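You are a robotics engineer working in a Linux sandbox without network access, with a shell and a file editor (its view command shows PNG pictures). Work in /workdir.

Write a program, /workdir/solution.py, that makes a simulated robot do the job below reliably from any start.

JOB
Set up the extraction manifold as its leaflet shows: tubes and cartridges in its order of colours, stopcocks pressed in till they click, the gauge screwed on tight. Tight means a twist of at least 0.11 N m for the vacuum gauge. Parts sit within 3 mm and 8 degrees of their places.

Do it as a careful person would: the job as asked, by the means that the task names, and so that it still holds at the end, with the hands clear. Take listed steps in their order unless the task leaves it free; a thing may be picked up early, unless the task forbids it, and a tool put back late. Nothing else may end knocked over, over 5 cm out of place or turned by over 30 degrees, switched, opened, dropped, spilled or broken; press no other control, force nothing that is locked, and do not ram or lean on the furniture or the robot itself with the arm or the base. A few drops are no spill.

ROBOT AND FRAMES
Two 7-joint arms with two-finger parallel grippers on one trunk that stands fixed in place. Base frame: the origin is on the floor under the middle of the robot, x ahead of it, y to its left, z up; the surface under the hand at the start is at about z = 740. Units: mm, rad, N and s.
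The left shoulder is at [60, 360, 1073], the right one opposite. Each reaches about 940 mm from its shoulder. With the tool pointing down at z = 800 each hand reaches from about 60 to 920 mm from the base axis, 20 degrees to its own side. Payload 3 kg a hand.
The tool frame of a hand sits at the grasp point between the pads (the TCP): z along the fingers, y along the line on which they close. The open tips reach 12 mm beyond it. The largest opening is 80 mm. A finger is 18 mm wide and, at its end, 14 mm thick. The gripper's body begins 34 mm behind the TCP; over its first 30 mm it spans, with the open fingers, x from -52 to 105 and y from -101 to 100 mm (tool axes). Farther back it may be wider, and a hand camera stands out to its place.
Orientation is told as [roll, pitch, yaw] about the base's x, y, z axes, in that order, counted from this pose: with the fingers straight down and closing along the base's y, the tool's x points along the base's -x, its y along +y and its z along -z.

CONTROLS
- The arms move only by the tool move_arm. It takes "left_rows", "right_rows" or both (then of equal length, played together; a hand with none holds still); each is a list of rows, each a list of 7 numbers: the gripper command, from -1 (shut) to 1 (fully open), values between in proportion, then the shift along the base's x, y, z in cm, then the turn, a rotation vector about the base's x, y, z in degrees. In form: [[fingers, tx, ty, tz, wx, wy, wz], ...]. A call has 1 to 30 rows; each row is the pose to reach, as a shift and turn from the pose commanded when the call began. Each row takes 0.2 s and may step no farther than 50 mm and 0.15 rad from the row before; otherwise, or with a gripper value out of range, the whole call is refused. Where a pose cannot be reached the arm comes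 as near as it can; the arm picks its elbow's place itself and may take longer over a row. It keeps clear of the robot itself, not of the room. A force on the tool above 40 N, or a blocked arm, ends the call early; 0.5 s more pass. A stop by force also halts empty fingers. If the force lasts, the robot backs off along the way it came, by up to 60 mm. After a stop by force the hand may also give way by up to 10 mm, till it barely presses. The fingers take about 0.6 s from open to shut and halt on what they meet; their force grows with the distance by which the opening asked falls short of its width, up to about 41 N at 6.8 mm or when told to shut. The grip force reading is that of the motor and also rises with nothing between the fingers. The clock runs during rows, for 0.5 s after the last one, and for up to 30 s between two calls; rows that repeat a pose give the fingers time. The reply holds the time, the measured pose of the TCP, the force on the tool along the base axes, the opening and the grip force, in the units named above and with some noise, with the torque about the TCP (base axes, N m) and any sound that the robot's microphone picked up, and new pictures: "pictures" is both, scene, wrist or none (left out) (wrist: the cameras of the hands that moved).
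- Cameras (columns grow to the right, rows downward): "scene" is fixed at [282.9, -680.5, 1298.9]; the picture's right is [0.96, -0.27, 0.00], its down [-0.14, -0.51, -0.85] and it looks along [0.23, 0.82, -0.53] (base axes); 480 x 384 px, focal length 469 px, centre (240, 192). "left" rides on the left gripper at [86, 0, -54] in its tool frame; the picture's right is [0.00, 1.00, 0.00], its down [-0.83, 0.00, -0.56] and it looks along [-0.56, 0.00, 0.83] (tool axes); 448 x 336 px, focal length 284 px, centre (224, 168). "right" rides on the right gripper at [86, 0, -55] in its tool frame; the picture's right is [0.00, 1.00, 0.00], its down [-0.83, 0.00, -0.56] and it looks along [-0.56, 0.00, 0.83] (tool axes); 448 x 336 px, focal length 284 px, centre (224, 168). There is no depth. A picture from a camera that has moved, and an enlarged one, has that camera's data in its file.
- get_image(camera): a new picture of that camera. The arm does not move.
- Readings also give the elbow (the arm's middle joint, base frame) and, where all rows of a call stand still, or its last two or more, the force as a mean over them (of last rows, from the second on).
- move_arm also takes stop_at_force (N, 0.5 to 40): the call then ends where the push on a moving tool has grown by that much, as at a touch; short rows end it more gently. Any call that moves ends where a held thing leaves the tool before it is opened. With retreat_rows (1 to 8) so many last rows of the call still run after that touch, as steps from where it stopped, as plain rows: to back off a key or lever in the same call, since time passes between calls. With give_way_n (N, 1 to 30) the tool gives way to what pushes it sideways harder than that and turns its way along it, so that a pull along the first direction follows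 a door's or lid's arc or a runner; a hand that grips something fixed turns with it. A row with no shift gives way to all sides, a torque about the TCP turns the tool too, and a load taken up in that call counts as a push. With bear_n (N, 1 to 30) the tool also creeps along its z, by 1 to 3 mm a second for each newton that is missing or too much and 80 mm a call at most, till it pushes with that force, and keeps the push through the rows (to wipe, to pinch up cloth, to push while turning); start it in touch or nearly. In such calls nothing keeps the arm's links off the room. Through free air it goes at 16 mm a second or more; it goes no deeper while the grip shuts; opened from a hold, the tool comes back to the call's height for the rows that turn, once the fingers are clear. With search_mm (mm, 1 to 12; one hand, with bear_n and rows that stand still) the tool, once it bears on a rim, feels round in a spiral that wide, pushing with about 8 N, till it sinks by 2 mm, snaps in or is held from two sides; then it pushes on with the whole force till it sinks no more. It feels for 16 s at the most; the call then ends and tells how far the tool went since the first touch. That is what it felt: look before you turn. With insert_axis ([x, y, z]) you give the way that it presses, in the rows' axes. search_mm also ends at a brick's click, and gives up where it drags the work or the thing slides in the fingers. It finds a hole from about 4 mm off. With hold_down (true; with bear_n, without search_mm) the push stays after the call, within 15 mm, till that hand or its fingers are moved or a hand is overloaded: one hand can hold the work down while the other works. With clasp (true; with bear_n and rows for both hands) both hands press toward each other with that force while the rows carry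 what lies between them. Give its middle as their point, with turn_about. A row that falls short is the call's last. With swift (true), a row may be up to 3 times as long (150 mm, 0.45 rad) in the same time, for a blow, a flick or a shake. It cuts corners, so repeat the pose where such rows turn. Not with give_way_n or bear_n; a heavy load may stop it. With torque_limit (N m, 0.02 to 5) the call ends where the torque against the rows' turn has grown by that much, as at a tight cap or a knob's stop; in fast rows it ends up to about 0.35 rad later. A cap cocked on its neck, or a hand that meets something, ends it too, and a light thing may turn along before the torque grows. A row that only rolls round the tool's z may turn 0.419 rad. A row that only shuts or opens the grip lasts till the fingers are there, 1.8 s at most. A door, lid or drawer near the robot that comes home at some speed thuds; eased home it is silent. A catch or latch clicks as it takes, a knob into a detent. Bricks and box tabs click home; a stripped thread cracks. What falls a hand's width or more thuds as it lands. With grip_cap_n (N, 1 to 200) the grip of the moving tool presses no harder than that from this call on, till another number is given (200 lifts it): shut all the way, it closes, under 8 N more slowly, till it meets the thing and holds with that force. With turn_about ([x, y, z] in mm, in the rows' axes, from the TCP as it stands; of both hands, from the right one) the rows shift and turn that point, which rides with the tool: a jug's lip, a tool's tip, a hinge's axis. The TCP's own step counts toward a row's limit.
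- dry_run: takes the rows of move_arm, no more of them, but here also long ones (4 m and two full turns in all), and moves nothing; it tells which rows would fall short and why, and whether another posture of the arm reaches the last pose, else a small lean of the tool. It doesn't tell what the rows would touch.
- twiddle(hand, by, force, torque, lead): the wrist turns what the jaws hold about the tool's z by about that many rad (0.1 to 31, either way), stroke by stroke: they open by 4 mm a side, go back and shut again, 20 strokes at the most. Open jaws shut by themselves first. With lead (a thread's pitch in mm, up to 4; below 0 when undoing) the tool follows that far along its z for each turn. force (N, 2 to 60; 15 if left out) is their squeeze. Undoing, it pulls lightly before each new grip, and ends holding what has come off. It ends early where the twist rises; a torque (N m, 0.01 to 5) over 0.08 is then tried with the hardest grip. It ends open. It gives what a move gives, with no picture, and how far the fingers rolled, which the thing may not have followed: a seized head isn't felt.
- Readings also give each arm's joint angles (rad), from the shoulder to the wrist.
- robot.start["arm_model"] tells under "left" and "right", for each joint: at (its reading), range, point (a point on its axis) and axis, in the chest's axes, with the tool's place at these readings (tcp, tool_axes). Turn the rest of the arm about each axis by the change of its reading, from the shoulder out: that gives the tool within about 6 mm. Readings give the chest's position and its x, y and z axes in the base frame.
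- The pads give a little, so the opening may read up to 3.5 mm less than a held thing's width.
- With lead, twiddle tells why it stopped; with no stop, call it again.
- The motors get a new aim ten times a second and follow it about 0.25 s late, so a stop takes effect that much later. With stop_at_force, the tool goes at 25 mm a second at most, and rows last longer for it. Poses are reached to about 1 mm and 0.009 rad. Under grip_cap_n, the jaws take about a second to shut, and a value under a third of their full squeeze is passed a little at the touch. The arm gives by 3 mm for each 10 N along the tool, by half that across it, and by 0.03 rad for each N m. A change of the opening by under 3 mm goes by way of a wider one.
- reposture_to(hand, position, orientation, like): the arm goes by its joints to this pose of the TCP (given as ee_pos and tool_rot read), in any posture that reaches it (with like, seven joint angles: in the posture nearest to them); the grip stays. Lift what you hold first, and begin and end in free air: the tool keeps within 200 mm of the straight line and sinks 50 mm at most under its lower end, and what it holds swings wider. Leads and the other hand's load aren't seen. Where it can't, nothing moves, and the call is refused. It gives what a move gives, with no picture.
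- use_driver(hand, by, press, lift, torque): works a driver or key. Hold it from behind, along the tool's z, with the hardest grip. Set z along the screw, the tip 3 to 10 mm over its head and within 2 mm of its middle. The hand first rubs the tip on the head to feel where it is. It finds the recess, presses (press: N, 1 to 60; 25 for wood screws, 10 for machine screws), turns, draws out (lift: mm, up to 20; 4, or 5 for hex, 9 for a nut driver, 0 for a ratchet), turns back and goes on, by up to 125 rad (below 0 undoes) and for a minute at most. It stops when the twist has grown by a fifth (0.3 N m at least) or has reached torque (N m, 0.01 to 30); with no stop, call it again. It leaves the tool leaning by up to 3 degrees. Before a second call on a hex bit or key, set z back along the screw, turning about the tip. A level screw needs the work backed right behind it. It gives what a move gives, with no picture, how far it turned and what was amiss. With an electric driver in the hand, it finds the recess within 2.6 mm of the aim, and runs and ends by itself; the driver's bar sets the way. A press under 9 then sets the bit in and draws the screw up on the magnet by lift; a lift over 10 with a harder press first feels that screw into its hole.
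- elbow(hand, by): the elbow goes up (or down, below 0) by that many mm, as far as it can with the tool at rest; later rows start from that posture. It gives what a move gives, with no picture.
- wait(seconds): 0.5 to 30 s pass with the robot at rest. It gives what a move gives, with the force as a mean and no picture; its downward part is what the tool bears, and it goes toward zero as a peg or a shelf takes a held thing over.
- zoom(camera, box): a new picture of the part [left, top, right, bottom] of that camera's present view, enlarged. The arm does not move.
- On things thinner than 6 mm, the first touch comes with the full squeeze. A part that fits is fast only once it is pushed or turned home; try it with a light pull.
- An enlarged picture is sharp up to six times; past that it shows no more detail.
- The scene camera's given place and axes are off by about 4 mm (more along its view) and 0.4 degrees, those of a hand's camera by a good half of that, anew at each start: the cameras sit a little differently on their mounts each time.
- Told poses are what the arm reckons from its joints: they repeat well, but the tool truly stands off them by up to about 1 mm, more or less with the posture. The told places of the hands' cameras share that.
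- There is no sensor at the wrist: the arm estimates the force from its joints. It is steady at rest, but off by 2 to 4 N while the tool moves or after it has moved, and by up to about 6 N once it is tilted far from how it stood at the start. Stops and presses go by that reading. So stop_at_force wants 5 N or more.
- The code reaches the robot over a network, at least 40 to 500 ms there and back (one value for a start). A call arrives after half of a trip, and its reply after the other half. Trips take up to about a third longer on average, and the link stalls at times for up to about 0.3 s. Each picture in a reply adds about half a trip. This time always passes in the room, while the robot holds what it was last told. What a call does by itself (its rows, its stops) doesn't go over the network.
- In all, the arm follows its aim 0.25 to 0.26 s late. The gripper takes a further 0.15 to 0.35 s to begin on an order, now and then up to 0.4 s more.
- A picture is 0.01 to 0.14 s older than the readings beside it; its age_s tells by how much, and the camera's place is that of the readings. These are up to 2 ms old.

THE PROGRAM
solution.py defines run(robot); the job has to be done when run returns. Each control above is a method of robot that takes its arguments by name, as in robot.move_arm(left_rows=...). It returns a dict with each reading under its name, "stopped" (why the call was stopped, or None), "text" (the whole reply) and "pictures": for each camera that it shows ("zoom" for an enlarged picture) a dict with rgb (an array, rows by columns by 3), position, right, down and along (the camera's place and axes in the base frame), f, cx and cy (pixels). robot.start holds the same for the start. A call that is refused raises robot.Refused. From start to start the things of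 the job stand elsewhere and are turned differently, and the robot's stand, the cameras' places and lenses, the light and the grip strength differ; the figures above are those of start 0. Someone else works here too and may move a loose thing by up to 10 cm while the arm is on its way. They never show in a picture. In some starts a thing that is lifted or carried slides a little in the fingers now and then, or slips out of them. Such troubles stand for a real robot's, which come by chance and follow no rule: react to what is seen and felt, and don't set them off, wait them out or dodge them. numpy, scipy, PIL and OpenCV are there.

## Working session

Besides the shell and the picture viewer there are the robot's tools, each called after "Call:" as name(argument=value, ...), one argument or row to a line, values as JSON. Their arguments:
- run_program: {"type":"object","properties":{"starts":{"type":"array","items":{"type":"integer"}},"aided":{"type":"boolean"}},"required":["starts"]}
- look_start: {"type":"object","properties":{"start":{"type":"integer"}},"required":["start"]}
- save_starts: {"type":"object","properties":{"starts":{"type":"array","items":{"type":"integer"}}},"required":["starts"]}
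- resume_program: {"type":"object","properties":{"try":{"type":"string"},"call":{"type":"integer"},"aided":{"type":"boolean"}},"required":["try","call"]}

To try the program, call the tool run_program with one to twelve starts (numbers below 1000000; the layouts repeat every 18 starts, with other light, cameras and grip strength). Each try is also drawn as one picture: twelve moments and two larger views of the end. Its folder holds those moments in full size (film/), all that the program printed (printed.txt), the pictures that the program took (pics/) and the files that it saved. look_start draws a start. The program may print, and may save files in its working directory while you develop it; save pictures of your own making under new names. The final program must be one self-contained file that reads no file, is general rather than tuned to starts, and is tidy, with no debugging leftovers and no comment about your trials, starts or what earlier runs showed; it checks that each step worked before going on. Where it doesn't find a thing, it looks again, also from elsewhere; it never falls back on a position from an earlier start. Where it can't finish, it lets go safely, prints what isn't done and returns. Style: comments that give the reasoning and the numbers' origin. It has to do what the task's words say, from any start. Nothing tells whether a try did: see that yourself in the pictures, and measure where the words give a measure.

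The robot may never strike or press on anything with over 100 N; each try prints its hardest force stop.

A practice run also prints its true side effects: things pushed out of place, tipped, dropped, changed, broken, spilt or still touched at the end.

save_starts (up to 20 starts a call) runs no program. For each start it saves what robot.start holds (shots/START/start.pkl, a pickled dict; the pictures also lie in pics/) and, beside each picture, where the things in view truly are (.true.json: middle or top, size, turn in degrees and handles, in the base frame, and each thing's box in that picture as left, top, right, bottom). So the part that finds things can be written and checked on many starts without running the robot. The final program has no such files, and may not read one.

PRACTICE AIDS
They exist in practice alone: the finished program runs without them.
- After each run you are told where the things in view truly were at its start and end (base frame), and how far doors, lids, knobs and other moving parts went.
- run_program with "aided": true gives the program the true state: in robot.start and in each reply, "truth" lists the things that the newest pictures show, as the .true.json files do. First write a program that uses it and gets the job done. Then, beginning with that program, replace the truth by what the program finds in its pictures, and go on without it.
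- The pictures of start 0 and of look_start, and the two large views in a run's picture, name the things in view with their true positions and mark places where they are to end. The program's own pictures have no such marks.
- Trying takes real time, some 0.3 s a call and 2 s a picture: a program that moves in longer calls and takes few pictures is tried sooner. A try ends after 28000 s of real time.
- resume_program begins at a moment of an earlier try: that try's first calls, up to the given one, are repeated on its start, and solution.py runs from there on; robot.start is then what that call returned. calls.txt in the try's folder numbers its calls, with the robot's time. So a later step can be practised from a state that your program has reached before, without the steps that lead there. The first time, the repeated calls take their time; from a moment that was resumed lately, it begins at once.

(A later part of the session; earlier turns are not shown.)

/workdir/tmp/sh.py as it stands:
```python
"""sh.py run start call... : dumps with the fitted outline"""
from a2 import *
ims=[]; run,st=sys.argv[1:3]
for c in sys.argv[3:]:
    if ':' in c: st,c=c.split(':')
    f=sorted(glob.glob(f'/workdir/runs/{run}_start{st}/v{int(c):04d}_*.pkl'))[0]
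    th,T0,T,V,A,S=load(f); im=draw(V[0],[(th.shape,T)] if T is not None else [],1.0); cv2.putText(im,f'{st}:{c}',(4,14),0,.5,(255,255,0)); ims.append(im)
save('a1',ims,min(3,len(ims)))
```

Call:
run_program(
  starts=[54,55,57,58,59,61,63,64,65,68,69,71],
  aided=true,
)

```text
start 54: the program ran to its end; ended at 1805 s after 613 calls; force stops 0; side effects: none; picture: runs/025_start54/film.png
truly, at the start (base frame, mm): tube carrier middle [450.0, 308.0, 802.0], turned 93.0 degrees; manifold lid middle [585.0, 338.0, 767.0], turned -90.0 degrees; collection tube middle [610.0, -174.0, 796.0], turned -90.0 degrees; extraction cartridge middle [646.0, -186.0, 755.0], turned -176.0 degrees; collection tube middle [610.0, -90.0, 796.0], turned -90.0 degrees; extraction cartridge middle [574.0, -184.0, 755.0], turned 5.0 degrees; collection tube middle [610.0, -216.0, 796.0], turned -90.0 degrees; extraction cartridge middle [472.0, -153.0, 755.0], turned -14.0 degrees; collection tube middle [610.0, -132.0, 796.0], turned -90.0 degrees; extraction cartridge middle [626.0, -40.0, 755.0], turned -45.0 degrees; stopcock middle [396.0, 101.0, 752.0], turned 157.0 degrees; stopcock middle [323.0, -182.0, 746.0], turned 12.0 degrees; stopcock middle [340.0, 73.0, 750.0], turned -2.0 degrees; stopcock middle [483.0, -255.0, 753.0], turned 66.0 degrees; vacuum gauge middle [425.0, -8.0, 762.0], turned 60.0 degrees; manifold tank middle [550.0, 79.0, 812.0], turned -90.0 degrees
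truly, at the end (base frame, mm): tube carrier middle [550.0, 107.0, 813.0], turned 90.0 degrees; manifold lid middle [551.0, 107.0, 893.0], turned -90.0 degrees; extraction cartridge middle [551.0, 176.0, 944.0], turned 112.0 degrees; extraction cartridge middle [550.0, 136.0, 944.0], turned -101.0 degrees; extraction cartridge middle [550.0, 78.0, 944.0], turned -170.0 degrees; extraction cartridge middle [550.0, 38.0, 944.0], turned 158.0 degrees; stopcock middle [546.0, 136.0, 899.0], turned -91.0 degrees; stopcock middle [546.0, 176.0, 899.0], turned -90.0 degrees; stopcock middle [545.0, 38.0, 899.0], turned -91.0 degrees; stopcock middle [545.0, 78.0, 899.0], turned -90.0 degrees; vacuum gauge middle [550.0, -35.0, 834.0], turned -45.0 degrees
Trouble: the stopcock is off its place.
Trouble: the fingers met something on their way down to the blue cartridge.
Trouble: the fingers met something on their way down to the blue cartridge.
Trouble: no hand has room to take the blue cartridge.
Trouble: the fingers met something on their way down to the blue cartridge.
The manifold is set up.
robot 1804s cpu 366s calls 613 pics 121

start 55: the program ran to its end; ended at 1404 s after 549 calls; force stops 0; side effects: none; picture: runs/025_start55/film.png
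truly, at the start (base frame, mm): tube carrier middle [444.0, 354.0, 802.0], turned -131.0 degrees; manifold lid middle [585.0, 338.0, 767.0], turned -90.0 degrees; collection tube middle [610.0, -174.0, 796.0], turned -90.0 degrees; extraction cartridge middle [447.0, 200.0, 755.0], turned -80.0 degrees; collection tube middle [610.0, -90.0, 796.0], turned -90.0 degrees; extraction cartridge middle [470.0, -81.0, 755.0], turned 0.0 degrees; collection tube middle [610.0, -216.0, 796.0], turned -90.0 degrees; extraction cartridge middle [382.0, -171.0, 755.0], turned -155.0 degrees; collection tube middle [610.0, -132.0, 796.0], turned -90.0 degrees; extraction cartridge middle [499.0, -245.0, 757.0], turned 58.0 degrees; stopcock middle [330.0, 78.0, 746.0], turned -37.0 degrees; stopcock middle [705.0, -148.0, 746.0], turned -133.0 degrees; stopcock middle [332.0, -143.0, 746.0], turned -135.0 degrees; stopcock middle [416.0, 118.0, 752.0], turned 41.0 degrees; vacuum gauge middle [462.0, 26.0, 762.0], turned 132.0 degrees; manifold tank middle [550.0, 79.0, 812.0], turned -90.0 degrees
truly, at the end (base frame, mm): tube carrier middle [550.0, 106.0, 813.0], turned 90.0 degrees; manifold lid middle [550.0, 109.0, 893.0], turned -90.0 degrees; collection tube middle [551.0, 175.0, 811.0], turned -92.0 degrees; extraction cartridge middle [551.0, 178.0, 944.0], turned -72.0 degrees; collection tube middle [550.0, 135.0, 811.0], turned -91.0 degrees; extraction cartridge middle [551.0, 138.0, 944.0], turned 168.0 degrees; collection tube middle [550.0, 77.0, 811.0], turned -94.0 degrees; extraction cartridge middle [551.0, 80.0, 944.0], turned 71.0 degrees; collection tube middle [549.0, 37.0, 811.0], turned -92.0 degrees; extraction cartridge middle [550.0, 40.0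, 944.0], turned -125.0 degrees; stopcock middle [545.0, 40.0, 899.0], turned -91.0 degrees; stopcock middle [545.0, 80.0, 899.0], turned -90.0 degrees; stopcock middle [546.0, 178.0, 899.0], turned -90.0 degrees; vacuum gauge middle [550.0, -35.0, 834.0], turned -107.0 degrees
Trouble: no hand has room to take the blue cartridge.
Trouble: the gauge does not sit square in the fingers.
The manifold is set up.
robot 1404s cpu 233s calls 549 pics 112

start 57: the program ran to its end; ended at 1700 s after 616 calls; force stops 0; side effects: none; picture: runs/025_start57/film.png
truly, at the start (base frame, mm): tube carrier middle [345.0, 243.0, 802.0], turned 83.0 degrees; manifold lid middle [510.0, 297.0, 767.0], turned 165.0 degrees; collection tube middle [560.0, -224.0, 796.0], turned -90.0 degrees; extraction cartridge middle [515.0, -135.0, 755.0], turned -22.0 degrees; collection tube middle [560.0, -140.0, 796.0], turned -90.0 degrees; extraction cartridge middle [354.0, -328.0, 749.0], turned 83.0 degrees; collection tube middle [560.0, -266.0, 796.0], turned -90.0 degrees; extraction cartridge middle [247.0, -316.0, 747.0], turned -140.0 degrees; collection tube middle [560.0, -182.0, 796.0], turned -90.0 degrees; extraction cartridge middle [624.0, -355.0, 749.0], turned -176.0 degrees; stopcock middle [281.0, -29.0, 746.0], turned 155.0 degrees; stopcock middle [628.0, -286.0, 746.0], turned 6.0 degrees; stopcock middle [410.0, -322.0, 746.0], turned -3.0 degrees; stopcock middle [407.0, -270.0, 752.0], turned -15.0 degrees; vacuum gauge middle [356.0, 29.0, 762.0], turned 38.0 degrees; manifold tank middle [500.0, 29.0, 812.0], turned -90.0 degrees
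truly, at the end (base frame, mm): tube carrier middle [498.0, 57.0, 813.0], turned 90.0 degrees; manifold lid middle [501.0, 57.0, 893.0], turned -90.0 degrees; collection tube middle [499.0, 86.0, 811.0], turned -90.0 degrees; extraction cartridge middle [501.0, 86.0, 944.0], turned 67.0 degrees; extraction cartridge middle [501.0, 28.0, 944.0], turned -110.0 degrees; collection tube middle [498.0, -12.0, 811.0], turned -89.0 degrees; extraction cartridge middle [501.0, -12.0, 944.0], turned -158.0 degrees; stopcock middle [496.0, 126.0, 899.0], turned -90.0 degrees; stopcock middle [495.0, -12.0, 899.0], turned -90.0 degrees; stopcock middle [496.0, 28.0, 899.0], turned -90.0 degrees; stopcock middle [496.0, 86.0, 899.0], turned -91.0 degrees; vacuum gauge middle [499.0, -86.0, 834.0], turned -158.0 degrees
The manifold is set up.
robot 1700s cpu 299s calls 616 pics 119

start 58: the program ran to its end; ended at 1525 s after 552 calls; force stops 0; side effects: spe cock3 is still touched; picture: runs/025_start58/film.png
truly, at the start (base frame, mm): tube carrier middle [497.0, 355.0, 802.0], turned -86.0 degrees; manifold lid middle [685.0, 388.0, 767.0], turned -90.0 degrees; collection tube middle [710.0, -124.0, 796.0], turned -90.0 degrees; extraction cartridge middle [674.0, -100.0, 755.0], turned 176.0 degrees; collection tube middle [710.0, -40.0, 796.0], turned -90.0 degrees; extraction cartridge middle [740.0, 20.0, 756.0], turned 79.0 degrees; collection tube middle [710.0, -166.0, 796.0], turned -90.0 degrees; extraction cartridge middle [659.0, -172.0, 757.0], turned -178.0 degrees; collection tube middle [710.0, -82.0, 796.0], turned -90.0 degrees; extraction cartridge middle [500.0, 181.0, 755.0], turned -162.0 degrees; stopcock middle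 [430.0, -180.0, 746.0], turned 145.0 degrees; stopcock middle [656.0, -227.0, 746.0], turned -67.0 degrees; stopcock middle [561.0, 35.0, 752.0], turned -157.0 degrees; stopcock middle [582.0, -119.0, 752.0], turned -24.0 degrees; vacuum gauge middle [471.0, 53.0, 762.0], turned -158.0 degrees; manifold tank middle [650.0, 129.0, 812.0], turned -90.0 degrees
truly, at the end (base frame, mm): tube carrier middle [651.0, 158.0, 813.0], turned -90.0 degrees; manifold lid middle [651.0, 157.0, 893.0], turned -90.0 degrees; collection tube middle [651.0, 227.0, 811.0], turned -90.0 degrees; extraction cartridge middle [732.0, -271.0, 749.0], turned -5.0 degrees; extraction cartridge middle [540.0, -243.0, 749.0], turned -87.0 degrees; extraction cartridge middle [503.0, 182.0, 755.0], turned -162.0 degrees; stopcock middle [639.0, 116.0, 902.0], turned -124.0 degrees; stopcock middle [646.0, 186.0, 899.0], turned -91.0 degrees; stopcock middle [655.0, 91.0, 899.0], turned 120.0 degrees; stopcock middle [331.0, 556.0, 1122.0], turned 158.0 degrees; vacuum gauge middle [471.0, 53.0, 762.0], turned -158.0 degrees
Trouble: the stopcock slipped out of the fingers.
Trouble: the stopcock did not stay where it was laid.
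Trouble: the fingers met something on their way down to the stopcock.
Trouble: the fingers met something on their way down to the stopcock.
Trouble: the fingers met something on their way down to the stopcock.
Stopping: it went wrong 5 times over.
Not done: stopcock, stopcock, stopcock, red cartridge, yellow cartridge, green cartridge, blue cartridge, gauge, tightening the gauge.
robot 1525s cpu 356s calls 552 pics 197

start 59: the program ran to its end; ended at 1493 s after 592 calls; force stops 0; side effects: none; picture: runs/025_start59/film.png
truly, at the start (base frame, mm): tube carrier middle [410.0, 388.0, 802.0], turned -90.0 degrees; manifold lid middle [535.0, 388.0, 767.0], turned -90.0 degrees; collection tube middle [560.0, -124.0, 796.0], turned -90.0 degrees; extraction cartridge middle [321.0, -226.0, 753.0], turned -174.0 degrees; collection tube middle [560.0, -40.0, 796.0], turned -90.0 degrees; extraction cartridge middle [599.0, -222.0, 749.0], turned 105.0 degrees; collection tube middle [560.0, -166.0, 796.0], turned -90.0 degrees; extraction cartridge middle [342.0, 241.0, 755.0], turned 35.0 degrees; collection tube middle [560.0, -82.0, 796.0], turned -90.0 degrees; extraction cartridge middle [368.0, 6.0, 755.0], turned 81.0 degrees; stopcock middle [524.0, -21.0, 752.0], turned 12.0 degrees; stopcock middle [403.0, -238.0, 746.0], turned -18.0 degrees; stopcock middle [401.0, 160.0, 752.0], turned 5.0 degrees; stopcock middle [322.0, -105.0, 752.0], turned 158.0 degrees; vacuum gauge middle [310.0, 106.0, 762.0], turned -122.0 degrees; manifold tank middle [500.0, 129.0, 812.0], turned -90.0 degrees
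truly, at the end (base frame, mm): tube carrier middle [495.0, 156.0, 813.0], turned 90.0 degrees; manifold lid middle [495.0, 158.0, 893.0], turned -90.0 degrees; collection tube middle [495.0, 225.0, 811.0], turned -91.0 degrees; collection tube middle [495.0, 185.0, 811.0], turned -89.0 degrees; extraction cartridge middle [495.0, 187.0, 944.0], turned 155.0 degrees; collection tube middle [495.0, 127.0, 811.0], turned -91.0 degrees; extraction cartridge middle [495.0, 129.0, 944.0], turned -112.0 degrees; collection tube middle [495.0, 87.0, 811.0], turned -94.0 degrees; extraction cartridge middle [495.0, 89.0, 944.0], turned -171.0 degrees; stopcock middle [490.0, 187.0, 899.0], turned -90.0 degrees; stopcock middle [490.0, 227.0, 899.0], turned -90.0 degrees; stopcock middle [490.0, 129.0, 899.0], turned -90.0 degrees; stopcock middle [490.0, 89.0, 899.0], turned -90.0 degrees
Trouble: the tank did not follow the hand.
Trouble: the stopcock is off its place.
The manifold is set up.
robot 1493s cpu 323s calls 592 pics 125

start 61: the program ran to its end; ended at 1391 s after 527 calls; force stops 0; side effects: none; picture: runs/025_start61/film.png
truly, at the start (base frame, mm): tube carrier middle [510.0, 388.0, 802.0], turned -90.0 degrees; manifold lid middle [635.0, 388.0, 767.0], turned -90.0 degrees; collection tube middle [660.0, -124.0, 796.0], turned -90.0 degrees; extraction cartridge middle [736.0, -187.0, 755.0], turned 64.0 degrees; collection tube middle [660.0, -40.0, 796.0], turned -90.0 degrees; extraction cartridge middle [452.0, 34.0, 755.0], turned 26.0 degrees; collection tube middle [660.0, -166.0, 796.0], turned -90.0 degrees; extraction cartridge middle [542.0, -188.0, 757.0], turned -97.0 degrees; collection tube middle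 [660.0, -82.0, 796.0], turned -90.0 degrees; extraction cartridge middle [518.0, -20.0, 755.0], turned -12.0 degrees; stopcock middle [701.0, -140.0, 753.0], turned 2.0 degrees; stopcock middle [404.0, 15.0, 754.0], turned -116.0 degrees; stopcock middle [411.0, -127.0, 752.0], turned -172.0 degrees; stopcock middle [760.0, -145.0, 746.0], turned -126.0 degrees; vacuum gauge middle [426.0, 347.0, 762.0], turned 51.0 degrees; manifold tank middle [600.0, 129.0, 812.0], turned -90.0 degrees
truly, at the end (base frame, mm): tube carrier middle [600.0, 158.0, 813.0], turned 90.0 degrees; manifold lid middle [600.0, 159.0, 893.0], turned -91.0 degrees; collection tube middle [600.0, 227.0, 811.0], turned -95.0 degrees; extraction cartridge middle [600.0, 227.0, 944.0], turned 68.0 degrees; extraction cartridge middle [600.0, 188.0, 944.0], turned -72.0 degrees; collection tube middle [600.0, 129.0, 811.0], turned -85.0 degrees; extraction cartridge middle [599.0, 130.0, 944.0], turned -149.0 degrees; collection tube middle [601.0, 89.0, 811.0], turned -94.0 degrees; extraction cartridge middle [599.0, 90.0, 944.0], turned -162.0 degrees; stopcock middle [594.0, 90.0, 899.0], turned -90.0 degrees; stopcock middle [595.0, 228.0, 899.0], turned -91.0 degrees; stopcock middle [595.0, 188.0, 899.0], turned -91.0 degrees
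The manifold is set up.
robot 1391s cpu 213s calls 527 pics 107

start 63: the program ran to its end; ended at 1454 s after 518 calls; force stops 0; side effects: none; picture: runs/025_start63/film.png
truly, at the start (base frame, mm): tube carrier middle [399.0, 253.0, 802.0], turned -54.0 degrees; manifold lid middle [535.0, 238.0, 767.0], turned -90.0 degrees; collection tube middle [560.0, -274.0, 796.0], turned -90.0 degrees; extraction cartridge middle [316.0, -154.0, 757.0], turned 65.0 degrees; collection tube middle [560.0, -190.0, 796.0], turned -90.0 degrees; extraction cartridge middle [314.0, -41.0, 755.0], turned 16.0 degrees; collection tube middle [560.0, -316.0, 796.0], turned -90.0 degrees; extraction cartridge middle [371.0, -59.0, 755.0], turned 130.0 degrees; collection tube middle [560.0, -232.0, 796.0], turned -90.0 degrees; extraction cartridge middle [415.0, -5.0, 755.0], turned 100.0 degrees; stopcock middle [447.0, -400.0, 746.0], turned 115.0 degrees; stopcock middle [427.0, -110.0, 752.0], turned -92.0 degrees; stopcock middle [527.0, -247.0, 752.0], turned -20.0 degrees; stopcock middle [335.0, -364.0, 746.0], turned -76.0 degrees; vacuum gauge middle [410.0, 53.0, 762.0], turned 68.0 degrees; extraction manifold leaflet middle [759.0, 11.0, 873.0], turned -84.0 degrees
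truly, at the end (base frame, mm): tube carrier middle [498.0, 8.0, 813.0], turned -90.0 degrees; manifold lid middle [500.0, 8.0, 893.0], turned -90.0 degrees; extraction cartridge middle [499.0, 77.0, 944.0], turned -130.0 degrees; extraction cartridge middle [500.0, 37.0, 944.0], turned -15.0 degrees; extraction cartridge middle [500.0, -20.0, 944.0], turned -9.0 degrees; extraction cartridge middle [501.0, -61.0, 944.0], turned 170.0 degrees; stopcock middle [495.0, -21.0, 899.0], turned -89.0 degrees; stopcock middle [494.0, 77.0, 899.0], turned -89.0 degrees; stopcock middle [495.0, -61.0, 899.0], turned -90.0 degrees; vacuum gauge middle [499.0, -135.0, 834.0], turned -169.0 degrees
The manifold is set up.
robot 1453s cpu 217s calls 518 pics 104

start 64: the program ran to its end; ended at 1401 s after 556 calls; force stops 1, the hardest at 40 N; side effects: none; picture: runs/025_start64/film.png
truly, at the start (base frame, mm): tube carrier middle [560.0, 338.0, 802.0], turned -90.0 degrees; manifold lid middle [685.0, 338.0, 767.0], turned -90.0 degrees; collection tube middle [710.0, -174.0, 796.0], turned -90.0 degrees; extraction cartridge middle [460.0, -237.0, 757.0], turned -178.0 degrees; collection tube middle [710.0, -90.0, 796.0], turned -90.0 degrees; extraction cartridge middle [735.0, 98.0, 757.0], turned -107.0 degrees; collection tube middle [710.0, -216.0, 796.0], turned -90.0 degrees; extraction cartridge middle [725.0, -304.0, 749.0], turned 123.0 degrees; collection tube middle [710.0, -132.0, 796.0], turned -90.0 degrees; extraction cartridge middle [424.0, -94.0, 753.0], turned 97.0 degrees; stopcock middle [461.0, -49.0, 753.0], turned 175.0 degrees; stopcock middle [572.0, 193.0, 752.0], turned 100.0 degrees; stopcock middle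 [468.0, -5.0, 752.0], turned -23.0 degrees; stopcock middle [726.0, -264.0, 746.0], turned -26.0 degrees; vacuum gauge middle [432.0, 52.0, 756.0], turned 165.0 degrees; manifold tank middle [650.0, 79.0, 812.0], turned -90.0 degrees
truly, at the end (base frame, mm): tube carrier middle [660.0, 107.0, 813.0], turned 90.0 degrees; manifold lid middle [660.0, 109.0, 893.0], turned -90.0 degrees; extraction cartridge middle [661.0, 178.0, 944.0], turned 110.0 degrees; extraction cartridge middle [660.0, 80.0, 944.0], turned -165.0 degrees; extraction cartridge middle [660.0, 40.0, 944.0], turned 163.0 degrees; stopcock middle [656.0, 178.0, 899.0], turned -90.0 degrees; stopcock middle [655.0, 80.0, 899.0], turned -90.0 degrees; stopcock middle [655.0, 40.0, 899.0], turned -91.0 degrees; vacuum gauge middle [659.0, -35.0, 834.0], turned 89.0 degrees
Trouble: the stopcock slipped out of the fingers.
The manifold is set up.
robot 1401s cpu 242s calls 556 pics 114

start 65: the program ran to its end; ended at 1340 s after 520 calls; force stops 1, the hardest at 40 N; side effects: none; picture: runs/025_start65/film.png
truly, at the start (base frame, mm): tube carrier middle [460.0, 338.0, 802.0], turned -90.0 degrees; manifold lid middle [585.0, 338.0, 767.0], turned -90.0 degrees; collection tube middle [610.0, -174.0, 796.0], turned -90.0 degrees; extraction cartridge middle [636.0, -43.0, 756.0], turned 61.0 degrees; collection tube middle [610.0, -90.0, 796.0], turned -90.0 degrees; extraction cartridge middle [729.0, -137.0, 749.0], turned 136.0 degrees; collection tube middle [610.0, -216.0, 796.0], turned -90.0 degrees; extraction cartridge middle [642.0, -270.0, 749.0], turned -79.0 degrees; collection tube middle [610.0, -132.0, 796.0], turned -90.0 degrees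; extraction cartridge middle [448.0, -352.0, 749.0], turned 138.0 degrees; stopcock middle [373.0, -94.0, 752.0], turned 135.0 degrees; stopcock middle [335.0, -162.0, 748.0], turned -58.0 degrees; stopcock middle [456.0, 49.0, 752.0], turned -177.0 degrees; stopcock middle [316.0, 44.0, 746.0], turned 41.0 degrees; vacuum gauge middle [391.0, 124.0, 762.0], turned -31.0 degrees; manifold tank middle [550.0, 79.0, 812.0], turned -90.0 degrees
truly, at the end (base frame, mm): tube carrier middle [550.0, 106.0, 813.0], turned -91.0 degrees; manifold lid middle [551.0, 109.0, 893.0], turned -90.0 degrees; collection tube middle [551.0, 176.0, 811.0], turned -88.0 degrees; extraction cartridge middle [552.0, 178.0, 944.0], turned -75.0 degrees; collection tube middle [550.0, 135.0, 811.0], turned -91.0 degrees; extraction cartridge middle [551.0, 138.0, 944.0], turned -117.0 degrees; extraction cartridge middle [551.0, 80.0, 944.0], turned -147.0 degrees; collection tube middle [550.0, 38.0, 811.0], turned -87.0 degrees; extraction cartridge middle [551.0, 40.0, 944.0], turned -147.0 degrees; stopcock middle [546.0, 138.0, 899.0], turned -90.0 degrees; stopcock middle [546.0, 80.0, 899.0], turned -90.0 degrees; stopcock middle [546.0, 40.0, 899.0], turned -90.0 degrees; stopcock middle [546.0, 178.0, 899.0], turned -90.0 degrees; vacuum gauge middle [550.0, -35.0, 834.0], turned -62.0 degrees
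Trouble: the lid is not where it should be.
The manifold is set up.
robot 1340s cpu 191s calls 520 pics 112

start 68: the program ran to its end; ended at 1519 s after 571 calls; force stops 0; side effects: none; picture: runs/025_start68/film.png
truly, at the start (base frame, mm): tube carrier middle [365.0, 336.0, 802.0], turned -112.0 degrees; manifold lid middle [538.0, 321.0, 767.0], turned 93.0 degrees; collection tube middle [560.0, -174.0, 796.0], turned -90.0 degrees; extraction cartridge middle [303.0, -119.0, 758.0], turned 149.0 degrees; collection tube middle [560.0, -90.0, 796.0], turned -90.0 degrees; extraction cartridge middle [340.0, -311.0, 749.0], turned 62.0 degrees; collection tube middle [560.0, -216.0, 796.0], turned -90.0 degrees; extraction cartridge middle [520.0, -232.0, 757.0], turned -150.0 degrees; collection tube middle [560.0, -132.0, 796.0], turned -90.0 degrees; extraction cartridge middle [392.0, -264.0, 749.0], turned 82.0 degrees; stopcock middle [434.0, 129.0, 752.0], turned 84.0 degrees; stopcock middle [271.0, -37.0, 746.0], turned 65.0 degrees; stopcock middle [574.0, -23.0, 752.0], turned 19.0 degrees; stopcock middle [478.0, -287.0, 746.0], turned -12.0 degrees; vacuum gauge middle [411.0, 28.0, 762.0], turned 59.0 degrees; extraction manifold leaflet middle [761.0, 22.0, 873.0], turned -92.0 degrees
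truly, at the end (base frame, mm): tube carrier middle [504.0, 105.0, 813.0], turned 91.0 degrees; manifold lid middle [504.0, 106.0, 893.0], turned 91.0 degrees; collection tube middle [504.0, 174.0, 811.0], turned -89.0 degrees; extraction cartridge middle [503.0, 175.0, 944.0], turned -29.0 degrees; extraction cartridge middle [503.0, 135.0, 944.0], turned -134.0 degrees; extraction cartridge middle [504.0, 77.0, 944.0], turned -117.0 degrees; collection tube middle [505.0, 36.0, 811.0], turned -93.0 degrees; extraction cartridge middle [505.0, 37.0, 944.0], turned -111.0 degrees; stopcock middle [498.0, 135.0, 899.0], turned -89.0 degrees; stopcock middle [498.0, 175.0, 899.0], turned -89.0 degrees; stopcock middle [500.0, 37.0, 899.0], turned -89.0 degrees; stopcock middle [499.0, 77.0, 899.0], turned -89.0 degrees; vacuum gauge middle [505.0, -37.0, 834.0], turned 180.0 degrees
The manifold is set up.
robot 1519s cpu 228s calls 571 pics 118

start 69: the program ran to its end; ended at 1520 s after 536 calls; force stops 0; side effects: none; picture: runs/025_start69/film.png
truly, at the start (base frame, mm): tube carrier middle [386.0, 449.0, 802.0], turned -45.0 degrees; manifold lid middle [535.0, 438.0, 767.0], turned -90.0 degrees; collection tube middle [560.0, -74.0, 796.0], turned -90.0 degrees; extraction cartridge middle [624.0, -206.0, 749.0], turned 52.0 degrees; collection tube middle [560.0, 10.0, 796.0], turned -90.0 degrees; extraction cartridge middle [464.0, -236.0, 749.0], turned -158.0 degrees; collection tube middle [560.0, -116.0, 796.0], turned -90.0 degrees; extraction cartridge middle [279.0, 33.0, 755.0], turned -65.0 degrees; collection tube middle [560.0, -32.0, 796.0], turned -90.0 degrees; extraction cartridge middle [348.0, -227.0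, 749.0], turned -109.0 degrees; stopcock middle [363.0, 52.0, 752.0], turned 36.0 degrees; stopcock middle [321.0, 190.0, 752.0], turned -91.0 degrees; stopcock middle [572.0, -209.0, 746.0], turned 6.0 degrees; stopcock middle [599.0, -98.0, 752.0], turned -89.0 degrees; vacuum gauge middle [335.0, 316.0, 762.0], turned 13.0 degrees; manifold tank middle [500.0, 179.0, 812.0], turned -90.0 degrees
truly, at the end (base frame, mm): tube carrier middle [499.0, 207.0, 813.0], turned -90.0 degrees; manifold lid middle [501.0, 207.0, 893.0], turned -90.0 degrees; collection tube middle [500.0, 276.0, 811.0], turned -91.0 degrees; collection tube middle [500.0, 235.0, 811.0], turned -90.0 degrees; collection tube middle [499.0, 178.0, 811.0], turned -91.0 degrees; extraction cartridge middle [501.0, 179.0, 944.0], turned -97.0 degrees; collection tube middle [499.0, 138.0, 811.0], turned -92.0 degrees; extraction cartridge middle [500.0, 138.0, 944.0], turned -134.0 degrees; stopcock middle [495.0, 178.0, 899.0], turned -90.0 degrees; stopcock middle [495.0, 139.0, 899.0], turned -90.0 degrees; stopcock middle [496.0, 236.0, 899.0], turned -90.0 degrees; stopcock middle [496.0, 277.0, 899.0], turned -91.0 degrees; vacuum gauge middle [500.0, 65.0, 834.0], turned -62.0 degrees
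Trouble: the lid is not where it should be.
The manifold is set up.
robot 1520s cpu 205s calls 536 pics 111

start 71: the program ran to its end; ended at 1508 s after 600 calls; force stops 0; side effects: none; picture: runs/025_start71/film.png
truly, at the start (base frame, mm): tube carrier middle [396.0, 219.0, 802.0], turned 102.0 degrees; manifold lid middle [535.0, 238.0, 767.0], turned -90.0 degrees; collection tube middle [560.0, -274.0, 796.0], turned -90.0 degrees; extraction cartridge middle [397.0, -105.0, 755.0], turned -88.0 degrees; collection tube middle [560.0, -190.0, 796.0], turned -90.0 degrees; extraction cartridge middle [491.0, -439.0, 749.0], turned -41.0 degrees; collection tube middle [560.0, -316.0, 796.0], turned -90.0 degrees; extraction cartridge middle [573.0, 12.0, 755.0], turned -151.0 degrees; collection tube middle [560.0, -232.0, 796.0], turned -90.0 degrees; extraction cartridge middle [307.0, -166.0, 757.0], turned -81.0 degrees; stopcock middle [322.0, -389.0, 746.0], turned 174.0 degrees; stopcock middle [447.0, -459.0, 746.0], turned 109.0 degrees; stopcock middle [357.0, -8.0, 752.0], turned 15.0 degrees; stopcock middle [276.0, -315.0, 746.0], turned -40.0 degrees; vacuum gauge middle [408.0, 33.0, 762.0], turned 98.0 degrees; manifold tank middle [500.0, -21.0, 812.0], turned -90.0 degrees
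truly, at the end (base frame, mm): tube carrier middle [499.0, 18.0, 813.0], turned 90.0 degrees; manifold lid middle [499.0, 18.0, 893.0], turned -90.0 degrees; extraction cartridge middle [500.0, 87.0, 944.0], turned -37.0 degrees; extraction cartridge middle [500.0, 47.0, 944.0], turned -148.0 degrees; collection tube middle [499.0, -11.0, 811.0], turned 91.0 degrees; extraction cartridge middle [500.0, -11.0, 944.0], turned -52.0 degrees; collection tube middle [499.0, -51.0, 811.0], turned -93.0 degrees; extraction cartridge middle [500.0, -51.0, 944.0], turned 156.0 degrees; stopcock middle [495.0, 47.0, 899.0], turned -90.0 degrees; stopcock middle [494.0, -11.0, 899.0], turned -90.0 degrees; stopcock middle [495.0, 87.0, 899.0], turned -90.0 degrees; stopcock middle [494.0, -50.0, 899.0], turned -91.0 degrees; vacuum gauge middle [498.0, -125.0, 834.0], turned -96.0 degrees
The manifold is set up.
robot 1508s cpu 240s calls 600 pics 116
```

```bash
cd /workdir
cat tmp/simA.txt tmp/simB.txt | cut -c1-260; grep -n "STEP\|TROUBLE\|SHIFT" runs/025_start58/log.txt | cut -c1-140
```

```text
2 [550. 108.] ok cpu 522 t 890 carrL4 ~cR4 DRAG[ 10. 180.] tankL2 ~sR2 ~cR2 ~cL3 DRAG[0. 0.] tankL3 sR2 sR4 sL5 ~sR4 sR2 cR3 cR2 cL2 cR2 gaugL5
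3 [500.  58.] ok cpu 1056 t 854 carrL7 DRAG[10. 60.] tankL2 ~cL5 DRAG[0. 0.] tankL3 lidL3 sR7 sR8 ~sR6 sL2 ~cR2 ~sR5 sR2 ~cR3 cR3 ~cR7 cR2 cL2 cR2 gaugR5
15 [500. 208.] ok cpu 573 t 718 carrL5 ~gaugL6 lidL3 sR3 sL5 ~sL2 sL2 ~sL4 sL2 cR3 cL7 ~cR2 cL4 cR7 gaugL3
17 [500.   8.] ok cpu 283 t 829 carrR4 tR3 ~gaugL6 DRAG[-50.  10.] tankL4 ~cL3 DRAG[0. 0.] tankL2 lidL3 sR5 sR4 ~sR4 sR2 sR3 ~sR4 sL2 ~sR6 sR2 sR3 cR3 cL2 cL4 ~cR2 cR2 gaugR4
5 [500. 158.] ok cpu 298 t 833 carrL6 DRAG[60.  0.] tankL2 ~sL3 ~lidL3 DRAG[60. 80.] tankL3 ~sL5 DRAG[0. 0.] tankL3 sL2 sR3 sL5 sR5 cL7 ~cL6 cL2 ~cR5 cL4 cR7 gaugR5
4 [650. 158.] ok cpu 240 t 821 tL4 ~cR5 ~cR9 sR6 ~sR4 sR2 sR3 ~sL5 sL2 ~sL5 sR6 ~cL3 cL2 cR6 cR5 cR4 gaugR3
1 [550. 108.] ok cpu 304 t 780 carrL3 ~sR2 sR2 ~sR4 sR3 ~sR4 sL4 ~sL5 sL2 ~cL5 cL2 cR6 cL5 ~cL10 cR2 gaugR6
6 [600. 108.] ok cpu 359 t 844 DRAG[10. 50.] tankL2 ~sL4 DRAG[-30.  50.] tankL3 ~sL2 DRAG[0. 0.] tankL2 sL2 sL2 ~sR5 sL4 ~sR6 sR2 cL6 cR4 cL3 ~cR3 cR3 gaugR3
8 [650.  58.] ok cpu 981 t 951 DRAG[  0. 100.] tankL2 ~sR3 DRAG[-50. 160.] tankL2 ~cL2 ~cL2 ~gaugL5 DRAG[0. 0.] tankL2 sR2 sR3 sL3 ~sR4 sL3 ~cR3 ~sR4 sR2 cL2 cL4 cL9 cR2 gaugR3
14 [500. 108.] ok cpu 775 t 764 carrL7 DRAG[60.  0.] tankL2 ~sR4 DRAG[0. 0.] tankL3 lidL3 sR2 sR3 ~sL3 sL2 ~sL4 sL2 cR3 cR8 cL4 cR7 gaugR6
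16 [500.   8.] ok cpu 532 t 738 carrR4 tR3 DRAG[-20.  20.] tankL3 ~sR5 DRAG[0. 0.] tankL2 lidL3 sR2 sR4 sL7 ~sR5 sR3 ~sR9 sR2 sR3 cR7 cR6 cR8 cR5 gaugR5
0 [550. 108.] ok cpu 328 t 764 carrL4 ~cR9 ~cL9 sR6 sR7 ~sR6 sL5 ~sL6 sL3 cL2 cL5 cR8 ~cR5 cR2 gaugR4
9 [500.   8.] ok cpu 158 t 745 carrR4 tR3 ~sR7 lidL3 sR2 sR4 sR3 sL4 ~sR8 sR2 sR3 cL4 ~cR4 cL2 cL6 ~cL5 cR4 gaugR6
10 [650. 108.] ok cpu 200 t 778 tL4 tR3 ~sR5 DRAG[-70. -10.] tankL2 ~cL2 DRAG[0. 0.] tankL2 sR2 sL3 sL4 ~sL3 sL3 ~sR4 sR2 sR3 cL2 cR3 cL5 cR2 gaugR3
11 [550. 108.] ok cpu 225 t 702 carrL4 sR3 ~sR3 sR2 ~sL4 sL2 ~sL5 sL3 ~cR2 cR3 ik cR7 norouter[ 619. -276.  820.][ 0.2  0.2 -1. ]->[ 619. -276.  800.][ 0.2  0.2 -1. ] ik ik ik cL4 cR2 gaugR4
12 [600.   8.] ok cpu 260 t 769 DRAG[-40.   0.] tankL2 ~sR2 ~cR4 DRAG[0. 0.] tankL2 sR2 sR3 ~sR7 sL2 ~sR7 sR2 cR2 cR5 cR7 cR2 gaugR3
13 [700. 108.] ok cpu 186 t 731 tR6 tR3 DRAG[-50.   0.] tankL2 ~sR4 DRAG[0. 0.] tankL2 sR2 sL3 sR4 sL4 sL4 sR6 sR4 cL4 cR2 cR5 cR5 gaugR3
13:[24 70s] STEP sink_carrier state23 cpu 37 pics 16
42:[68 151s] STEP stand_tube red 69.0 state67 cpu 40 pics 27
51:[85 189s] STEP stand_tube yellow 29.0 state84 cpu 43 pics 31
60:[102 226s] STEP stand_tube green -29.0 state101 cpu 46 pics 35
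69:[120 269s] STEP stand_tube blue -69.0 state119 cpu 48 pics 39
78:[137 305s] STEP free red state136 cpu 60 pics 43
79:[137 305s] SHIFT green cartridge
86:[151 370s] SHIFT red cartridge
93:[167 434s] STEP close_lid state166 cpu 116 pics 47
103:[185 481s] STEP press_stopcock 29.0 state184 cpu 118 pics 51
120:[223 579s] STEP press_stopcock -29.0 state222 cpu 126 pics 58
121:[223 579s] SHIFT stopcock
141:[265 694s] TROUBLE <run_path>.Trouble: the stopcock slipped out of the fingers
152:[304 796s] SHIFT stopcock
159:[321 864s] TROUBLE <run_path>.Trouble: the stopcock did not stay where it was laid
174:[374 1013s] SHIFT stopcock
180:[384 1056s] TROUBLE <run_path>.Trouble: the fingers met something on their way down to the stopcock
201:[441 1203s] SHIFT stopcock
220:[484 1335s] TROUBLE <run_path>.Trouble: the fingers met something on their way down to the stopcock
243:[551 1519s] TROUBLE <run_path>.Trouble: the fingers met something on their way down to the stopcock
261:[551 1519s] TROUBLE <run_path>.Trouble: it went wrong 5 times over
```

```bash
cd /workdir && sed -n 120,262p runs/025_start58/log.txt | cut -c1-190
```

```text
[223 579s] STEP press_stopcock -29.0 state222 cpu 126 pics 58
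[223 579s] SHIFT stopcock
[223 579s] PICK stopcock
[226 600s]   locate stopcock [0.43, 0.43, 0.43, 0.43, 0.43, 0.3, 0.29, 0.31, 0.27, 0.29] True p [ 429. -174.  747.] at [ 430. -180.  746.] tilt 90 ERR [-0.4 -0.4 -0.4] ttilt 90
[226 600s]   grasp stopcock right cost 4.3 toolz [-0.3  -0.08 -0.95] w 42 axis [-0.95 -0.   -0.31] at [ 9.   0.  12.3]
[231 612s]   holds right p[ 429.3 -175.9  801.4] z[-0.3  -0.09 -0.95] F[1.1, -0.7, -0.4] gap 30.8 gf 33.9
[233 619s]   lower stopcock off [-0.3  1.2  0.2] right p[ 531.2 -324.2  757.5] z[-0.3   0.08 -0.95] F[0.2, -2.5, 0.9] gap 30.8 gf 34.3
[238 627s]   locate stopcock [0.48, 0.19] True p [ 531. -322.  748.] at [ 529. -328.  746.] tilt 90 ERR [-0.2  0.2  0.4] ttilt 90
[238 627s] PICK stopcock
[240 634s]   locate stopcock [0.43, 0.21] True p [ 531. -322.  748.] at [ 529. -328.  746.] tilt 89 ERR [ 0.1  0.1 -0.4] ttilt 90
[240 634s]   grasp stopcock right cost 2.2 toolz [-0.56 -0.25 -0.79] w 24 axis [-0.78  0.   -0.63] at [10.3  0.  20.6]
[245 646s]   holds right p[ 538.5 -318.3  800.9] z[-0.56 -0.25 -0.79] F[2.1, -2.6, 0.7] gap 12.8 gf 34.3
[246 646s]   grip stopcock [0.59, 0.59] slid [ 0.2 -0.2  0. ] [2. 1. 1.] at [ 529. -328.  790.] tilt 89 ERR [-0.8 -1.2 -0.9] ttilt 89 
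[248 652s]   grip stopcock [0.27, 0.26] slid [-0.6  0.   0.4] [-1. -0. -1.] at [655.  92. 920.] tilt 0 ERR [-0.9  1.3 -0.5] ttilt 0 
[250 657s]   lower stopcock off [-0.5  0.6 -0.4] right p[653.5  79.6 915.6] z[-0.25  0.74 -0.63] F[1.4, 0.6, 2.8] gap 12.8 gf 34.5
[253 662s] PICK stopcock
[257 676s]   measure stopcock [0.55] moved [ 0.3 -0.6 -0. ] [-0. -0.  2.] at [655.  91. 900.] tilt 0 ERR [ 0.4 -0.2  0.3] ttilt 0
[257 676s]   grasp stopcock left cost 3.7 toolz [-0.07  0.12 -0.99] w 24 axis [ 0.14 -0.   -0.99] at [-3.5  0.  24.8]
[263 688s]   holds left p[650.7  88.8 962.4] z[-0.09  0.1  -0.99] F[0.5, -0.4, 1.2] gap 13.2 gf 33.9
[264 688s]   grip stopcock [0.54, 0.55] slid [-0.   0.   0.1] [-0. -1. -0.] at [655.  92. 946.] tilt 1 ERR [-0.  -0.3 -1.3] ttilt 1 
[265 694s]      ! move_arm ['stopped in row 21 (left hand): the held thing left the tool; the commanded pose is now the measured one']
[265 694s] TROUBLE <run_path>.Trouble: the stopcock slipped out of the fingers
[269 702s]   measure stopcock [0.02] moved [0. 0. 0.] [0. 0. 0.] at [655.  91. 900.] tilt 0 ERR [ 16.5 -25.2  -1.6] ttilt 38
[271 707s]   measure stopcock [0.01] moved [0. 0. 0.] [0. 0. 0.] at [655.  91. 900.] tilt 0 ERR [ 16.5 -25.2  -1.6] ttilt 38
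[274 713s]   locate stopcock [0.09, 0.09] False p [638. 112. 899.] None
[281 730s]   locate stopcock [0.11, 0.11] False p [633. 113. 899.] None
[282 730s]   locate stopcock [0.0, 0.0, 0.0, 0.0, 0.0, 0.0, 0.0, 0.0, 0.0, 0.0] False p [609.  97. 899.] None
[289 755s]   locate stopcock [0.08, 0.08] False p [639. 114. 899.] None
[292 763s]   locate stopcock [0.1, 0.08] False p [633. 119. 899.] None
[300 787s]   locate stopcock [0.07, 0.06] False p [ 393. -263.  752.] None
[303 796s]   locate stopcock [0.09, 0.1] False p [377. -25. 752.] None
[304 796s]   locate stopcock [0.18, 0.16] False p [638. 118. 899.] None
[304 796s] SHIFT stopcock
[304 796s] PICK stopcock
[308 827s]   locate stopcock [0.6, 0.31] True p [ 584. -125.  753.] at [ 582. -119.  752.] tilt 91 ERR [ 0.1  0.4 -0.3] ttilt 90
[308 827s]   grasp stopcock left cost 5.1 toolz [ 0.    0.01 -1.  ] w 41 axis [-1.  0. -0.] at [18.3 -0.   6.7]
[313 840s]   holds left p[ 582.2 -123.3  805.3] z[ 0.    0.01 -1.  ] F[0.1, 0.0, 0.3] gap 29.4 gf 34.4
[316 855s]   lower stopcock off [ 0.2 -0.3  0.3] left p[551.5 315.2 761.6] z[-0.   -0.01 -1.  ] F[0.2, -0.3, 0.3] gap 27.2 gf 34.1
[321 864s]   locate stopcock [0.0, 0.0] False p [549. 317. 755.] at [551. 311. 753.] tilt 90 ERR [ -23.5  -33.3 -121.9] ttilt 100
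[321 864s] TROUBLE <run_path>.Trouble: the stopcock did not stay where it was laid
[325 871s]   locate stopcock [0.12, 0.1, 0.11, 0.22, 0.17, 0.12] False p [721. 233. 752.] None
[326 871s]   locate stopcock [0.07, 0.09, 0.07, 0.1, 0.06, 0.07, 0.12, 0.09, 0.09, 0.13] False p [621. 228. 899.] None
[327 871s]   locate stopcock [0.1, 0.09] False p [639. 113. 899.] None
[338 911s]   locate stopcock [0.1, 0.17] False p [680. -83. 752.] None
[344 930s]   locate stopcock [0.08, 0.08] False p [639. 113. 899.] None
[347 937s]   locate stopcock [0.08, 0.09] False p [641. 113. 899.] None
[350 944s]   locate stopcock [0.1, 0.08] False p [ 647. -113.  752.] None
[353 951s]   locate stopcock [0.08, 0.07] False p [639. 114. 899.] None
[356 960s]   locate stopcock [0.1, 0.09] False p [543. -13. 752.] None
[359 970s]   locate stopcock [0.05, 0.05] False p [647.   7. 752.] None
[364 982s]   locate stopcock [0.09, 0.09] False p [639. 113. 899.] None
[367 992s]   locate stopcock [0.11, 0.07] False p [581. 279. 752.] None
[368 992s]   locate stopcock [0.08, 0.07] False p [638. 336. 752.] None
[374 1013s]   locate stopcock [0.19, 0.16] False p [638. 118. 899.] None
[374 1013s] SHIFT stopcock
[374 1013s] PICK stopcock
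[377 1035s]   locate stopcock [0.52, 0.3] True p [554.  37. 753.] at [561.  34. 752.] tilt 90 ERR [-0.1 -0.9  0.1] ttilt 90
[377 1035s]   grasp stopcock left cost 5.4 toolz [ 0.05  0.05 -1.  ] w 42 axis [-1.    0.    0.07] at [12.8 -0.   6.5]
[380 1045s]      ! move_arm ["stopped in row 6 (left hand): the force on the tool changed by as much as was asked; the commanded pose now lies on the row's line, as far along as th"]
[384 1056s]   locate stopcock [0.38, 0.17] True p [555.  36. 753.] at [561.  35. 753.] tilt 90 ERR [0.1 0.3 0.9] ttilt 90
[384 1056s] TROUBLE <run_path>.Trouble: the fingers met something on their way down to the stopcock
[388 1063s]   locate stopcock [0.25, 0.24, 0.25, 0.23, 0.07, 0.16, 0.17, 0.14, 0.19, 0.16] False p [449.  87. 752.] None
[389 1063s]   locate stopcock [0.09, 0.09] False p [639. 114. 899.] None
[396 1088s]   locate stopcock [0.09, 0.18] False p [682. -86. 752.] None
[401 1106s]   locate stopcock [0.08, 0.03] False p [634. 141. 899.] None
[404 1113s]   locate stopcock [0.07, 0.07] False p [639. 113. 899.] None
[407 1120s]   locate stopcock [0.16, 0.13] False p [480.  96. 752.] None
[408 1120s]   locate stopcock [0.07, 0.08] False p [641. 113. 899.] None
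[411 1127s]   locate stopcock [0.21, 0.2, 0.21, 0.2, 0.18, 0.21, 0.22, 0.21, 0.22, 0.23] False p [454.  75. 752.] None
[412 1127s]   locate stopcock [0.09, 0.08] False p [642. 114. 899.] None
[415 1135s]   locate stopcock [0.09, 0.07] False p [ 646. -103.  752.] None
[416 1135s]   locate stopcock [0.09, 0.11] False p [617. -16. 752.] None
[419 1144s]   locate stopcock [0.08, 0.06] False p [575. -41. 752.] None
[420 1144s]   locate stopcock [0.09, 0.08] False p [639. 114. 899.] None
[423 1154s]   locate stopcock [0.04, 0.07] False p [597.  37. 752.] None
[424 1154s]   locate stopcock [0.07, 0.05] False p [533. -24. 752.] None
[427 1164s]   locate stopcock [0.06, 0.06] False p [605.   9. 752.] None
[431 1176s]   locate stopcock [0.11, 0.09] False p [539. 202. 752.] None
[434 1183s]   locate stopcock [0.08, 0.08] False p [541. 189. 752.] None
[435 1183s]   locate stopcock [0.03, 0.11] False p [389. 105. 752.] None
[441 1203s]   locate stopcock [0.19, 0.16] False p [639. 117. 899.] None
[441 1203s] SHIFT stopcock
[441 1203s] PICK stopcock
[445 1230s]   locate stopcock [0.45, 0.29] True p [555.  37. 754.] at [561.  34. 752.] tilt 91 ERR [ 0.3 -0.8 -0.1] ttilt 90
[445 1230s]   grasp stopcock right cost 5.3 toolz [ 0.29 -0.11 -0.95] w 39 axis [-0.95  0.   -0.31] at [ 9.6  0.  12.4]
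[450 1245s]   holds right p[554.2  36.1 806.7] z[ 0.29 -0.12 -0.95] F[-0.4, -1.7, 1.6] gap 12.6 gf 33.2
[453 1259s]   lower stopcock off [-0.4  0.3  0.3] right p[ 651.  -283.   759.7] z[-0.2   0.25 -0.95] F[-0.5, -1.0, 0.9] gap 12.6 gf 34.3
[458 1268s]   locate stopcock [0.43, 0.2] True p [ 651. -282.  748.] at [ 642. -280.  746.] tilt 92 ERR [-0.3  0.4 -0.3] ttilt 90
[458 1268s] PICK stopcock
[460 1272s]   locate stopcock [0.43, 0.22] True p [ 648. -280.  747.] at [ 642. -279.  746.] tilt 90 ERR [-0.1  0.7 -0.4] ttilt 90
[460 1272s]   grasp stopcock right cost 2.2 toolz [-0.34  0.41 -0.85] w 24 axis [-0.85  0.   -0.53] at [11.9  0.  18.9]
[465 1285s]   holds right p[ 653.2 -284.8  801.5] z[-0.34  0.41 -0.85] F[1.5, -2.5, 0.2] gap 12.8 gf 34.0
[466 1285s]   grip stopcock [0.56, 0.57] slid [-0.8 -0.1  0.5] [1. 0. 0.] at [ 642. -279.  790.] tilt 90 ERR [-1.   0.  -0.4] ttilt 90 
[469 1293s]   grip stopcock [0.28, 0.27] slid [-0.3 -0.   0.3] [-1. -0. -1.] at [655.  91. 921.] tilt 0 ERR [-0.5  1.  -0.2] ttilt 0 
[471 1297s]   lower stopcock off [-0.   0.3  0.5] right p[653.4  78.4 915.4] z[-0.21  0.82 -0.53] F[0.6, -3.7, 4.1] gap 12.8 gf 34.2
[474 1302s] PICK stopcock
[478 1322s]   measure stopcock [0.54] moved [ 0.3 -0.8 -0.1] [-0. -0. -0.] at [655.  90. 900.] tilt 0 ERR [0.4 0.4 0.3] ttilt 0
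[478 1322s]   grasp stopcock left cost 3.6 toolz [-0.07  0.12 -0.99] w 24 axis [ 0.14 -0.   -0.99] at [-3.5  0.  24.8]
[481 1329s]      ! move_arm ['heard: snap', "stopped in row 5 (left hand): the force on the tool changed by as much as was asked; the commanded pose now lies on the row's line, as far along 
[484 1335s]   measure stopcock [0.4] moved [-1.2  0.3 -0.2] [-0. -0.  0.] at [654.  91. 900.] tilt 0 ERR [-0.8 -0.2  1.1] ttilt 0
[484 1335s] TROUBLE <run_path>.Trouble: the fingers met something on their way down to the stopcock
[489 1345s]   locate stopcock [0.12, 0.04] False p [543.  21. 752.] None
[490 1345s]   locate stopcock [0.09, 0.09] False p [638. 114. 899.] None
[494 1360s]   locate stopcock [0.07, 0.28] False p [583. -11. 752.] None
[497 1368s]   locate stopcock [0.1, 0.07] False p [517. 222. 752.] None
[498 1368s]   locate stopcock [0.08, 0.07] False p [519. 174. 752.] None
[502 1383s]   locate stopcock [0.1, 0.08] False p [666. -74. 752.] None
[503 1383s]   locate stopcock [0.36, 0.36, 0.28, 0.29, 0.31, 0.35, 0.75, 0.46, 0.72, 0.34] True p [677.  51. 752.] at [673.  42. 751.] tilt 80 ERR [  18.3  -49.4 -148.5] ttilt 0
[506 1392s]   locate stopcock [0.1, 0.09] False p [704.   2. 752.] None
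[517 1422s]   locate stopcock [0.08, 0.05] False p [552.  41. 752.] None
[518 1422s]   locate stopcock [0.07, 0.01] False p [640. 113. 899.] None
[521 1432s]   locate stopcock [0.09, 0.07] False p [546.  -5. 752.] None
[526 1444s]   locate stopcock [0.1, 0.09] False p [603.  25. 752.] None
[529 1451s]   locate stopcock [0.12, 0.03] False p [640. 113. 899.] None
[532 1460s]   locate stopcock [0.09, 0.09] False p [615. 330. 752.] None
[533 1460s]   locate stopcock [0.22, 0.19] False p [670. 328. 752.] None
[538 1482s]   swing right
[542 1493s]   locate stopcock [0.18, 0.16] False p [638. 117. 899.] None
[542 1493s] PICK stopcock
[545 1506s]   measure stopcock [0.51] moved [ 1.2  0.5 -0.1] [-0. -0. -0.] at [655.  91. 900.] tilt 0 ERR [0.4 0.2 1. ] ttilt 0
[545 1506s]   grasp stopcock left cost 3.5 toolz [-0.07  0.12 -0.99] w 24 axis [ 0.14 -0.   -0.99] at [-3.5  0.  24.8]
[548 1513s]      ! move_arm ["stopped in row 5 (left hand): the force on the tool changed by as much as was asked; the commanded pose now lies on the row's line, as far along as th"]
[551 1519s]   measure stopcock [0.44] moved [-0.7 -0.4 -0.1] [-0. -0.  0.] at [655.  91. 900.] tilt 0 ERR [-0.3 -0.1  0.8] ttilt 0
[551 1519s] TROUBLE <run_path>.Trouble: the fingers met something on their way down to the stopcock
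[551 1519s] Traceback (most recent call last):
  File "solution.py", line 2212, in _
    try: f(self)
         ~^^^^^^
  File "solution.py", line 1830, in do
    self.attempt(self.press_stopcock, y)
    ~~~~~~~~~~~~^^^^^^^^^^^^^^^^^^^^^^^^
  File "solution.py", line 2138, in <lambda>
    f=getattr(cls,name); setattr(cls,name,lambda self,*a,**k:g(f,self,*a,**k))
                                                             ~^^^^^^^^^^^^^^^
  File "solution.py", line 2205, in _
    f(self,step,*a)
    ~^^^^^^^^^^^^^^
  File "solution.py", line 1814, in attempt
    raise Trouble(f'it went wrong {TRIES} times over')
<run_path>.Trouble: it went wrong 5 times over

[551 1519s] TROUBLE <run_path>.Trouble: it went wrong 5 times over
```

```bash
cd /workdir/tmp && python sh.py 025 58 269 271 274 308 321 377 && ls ../runs/025_start58/pics | wc -l
```

```text
400
```

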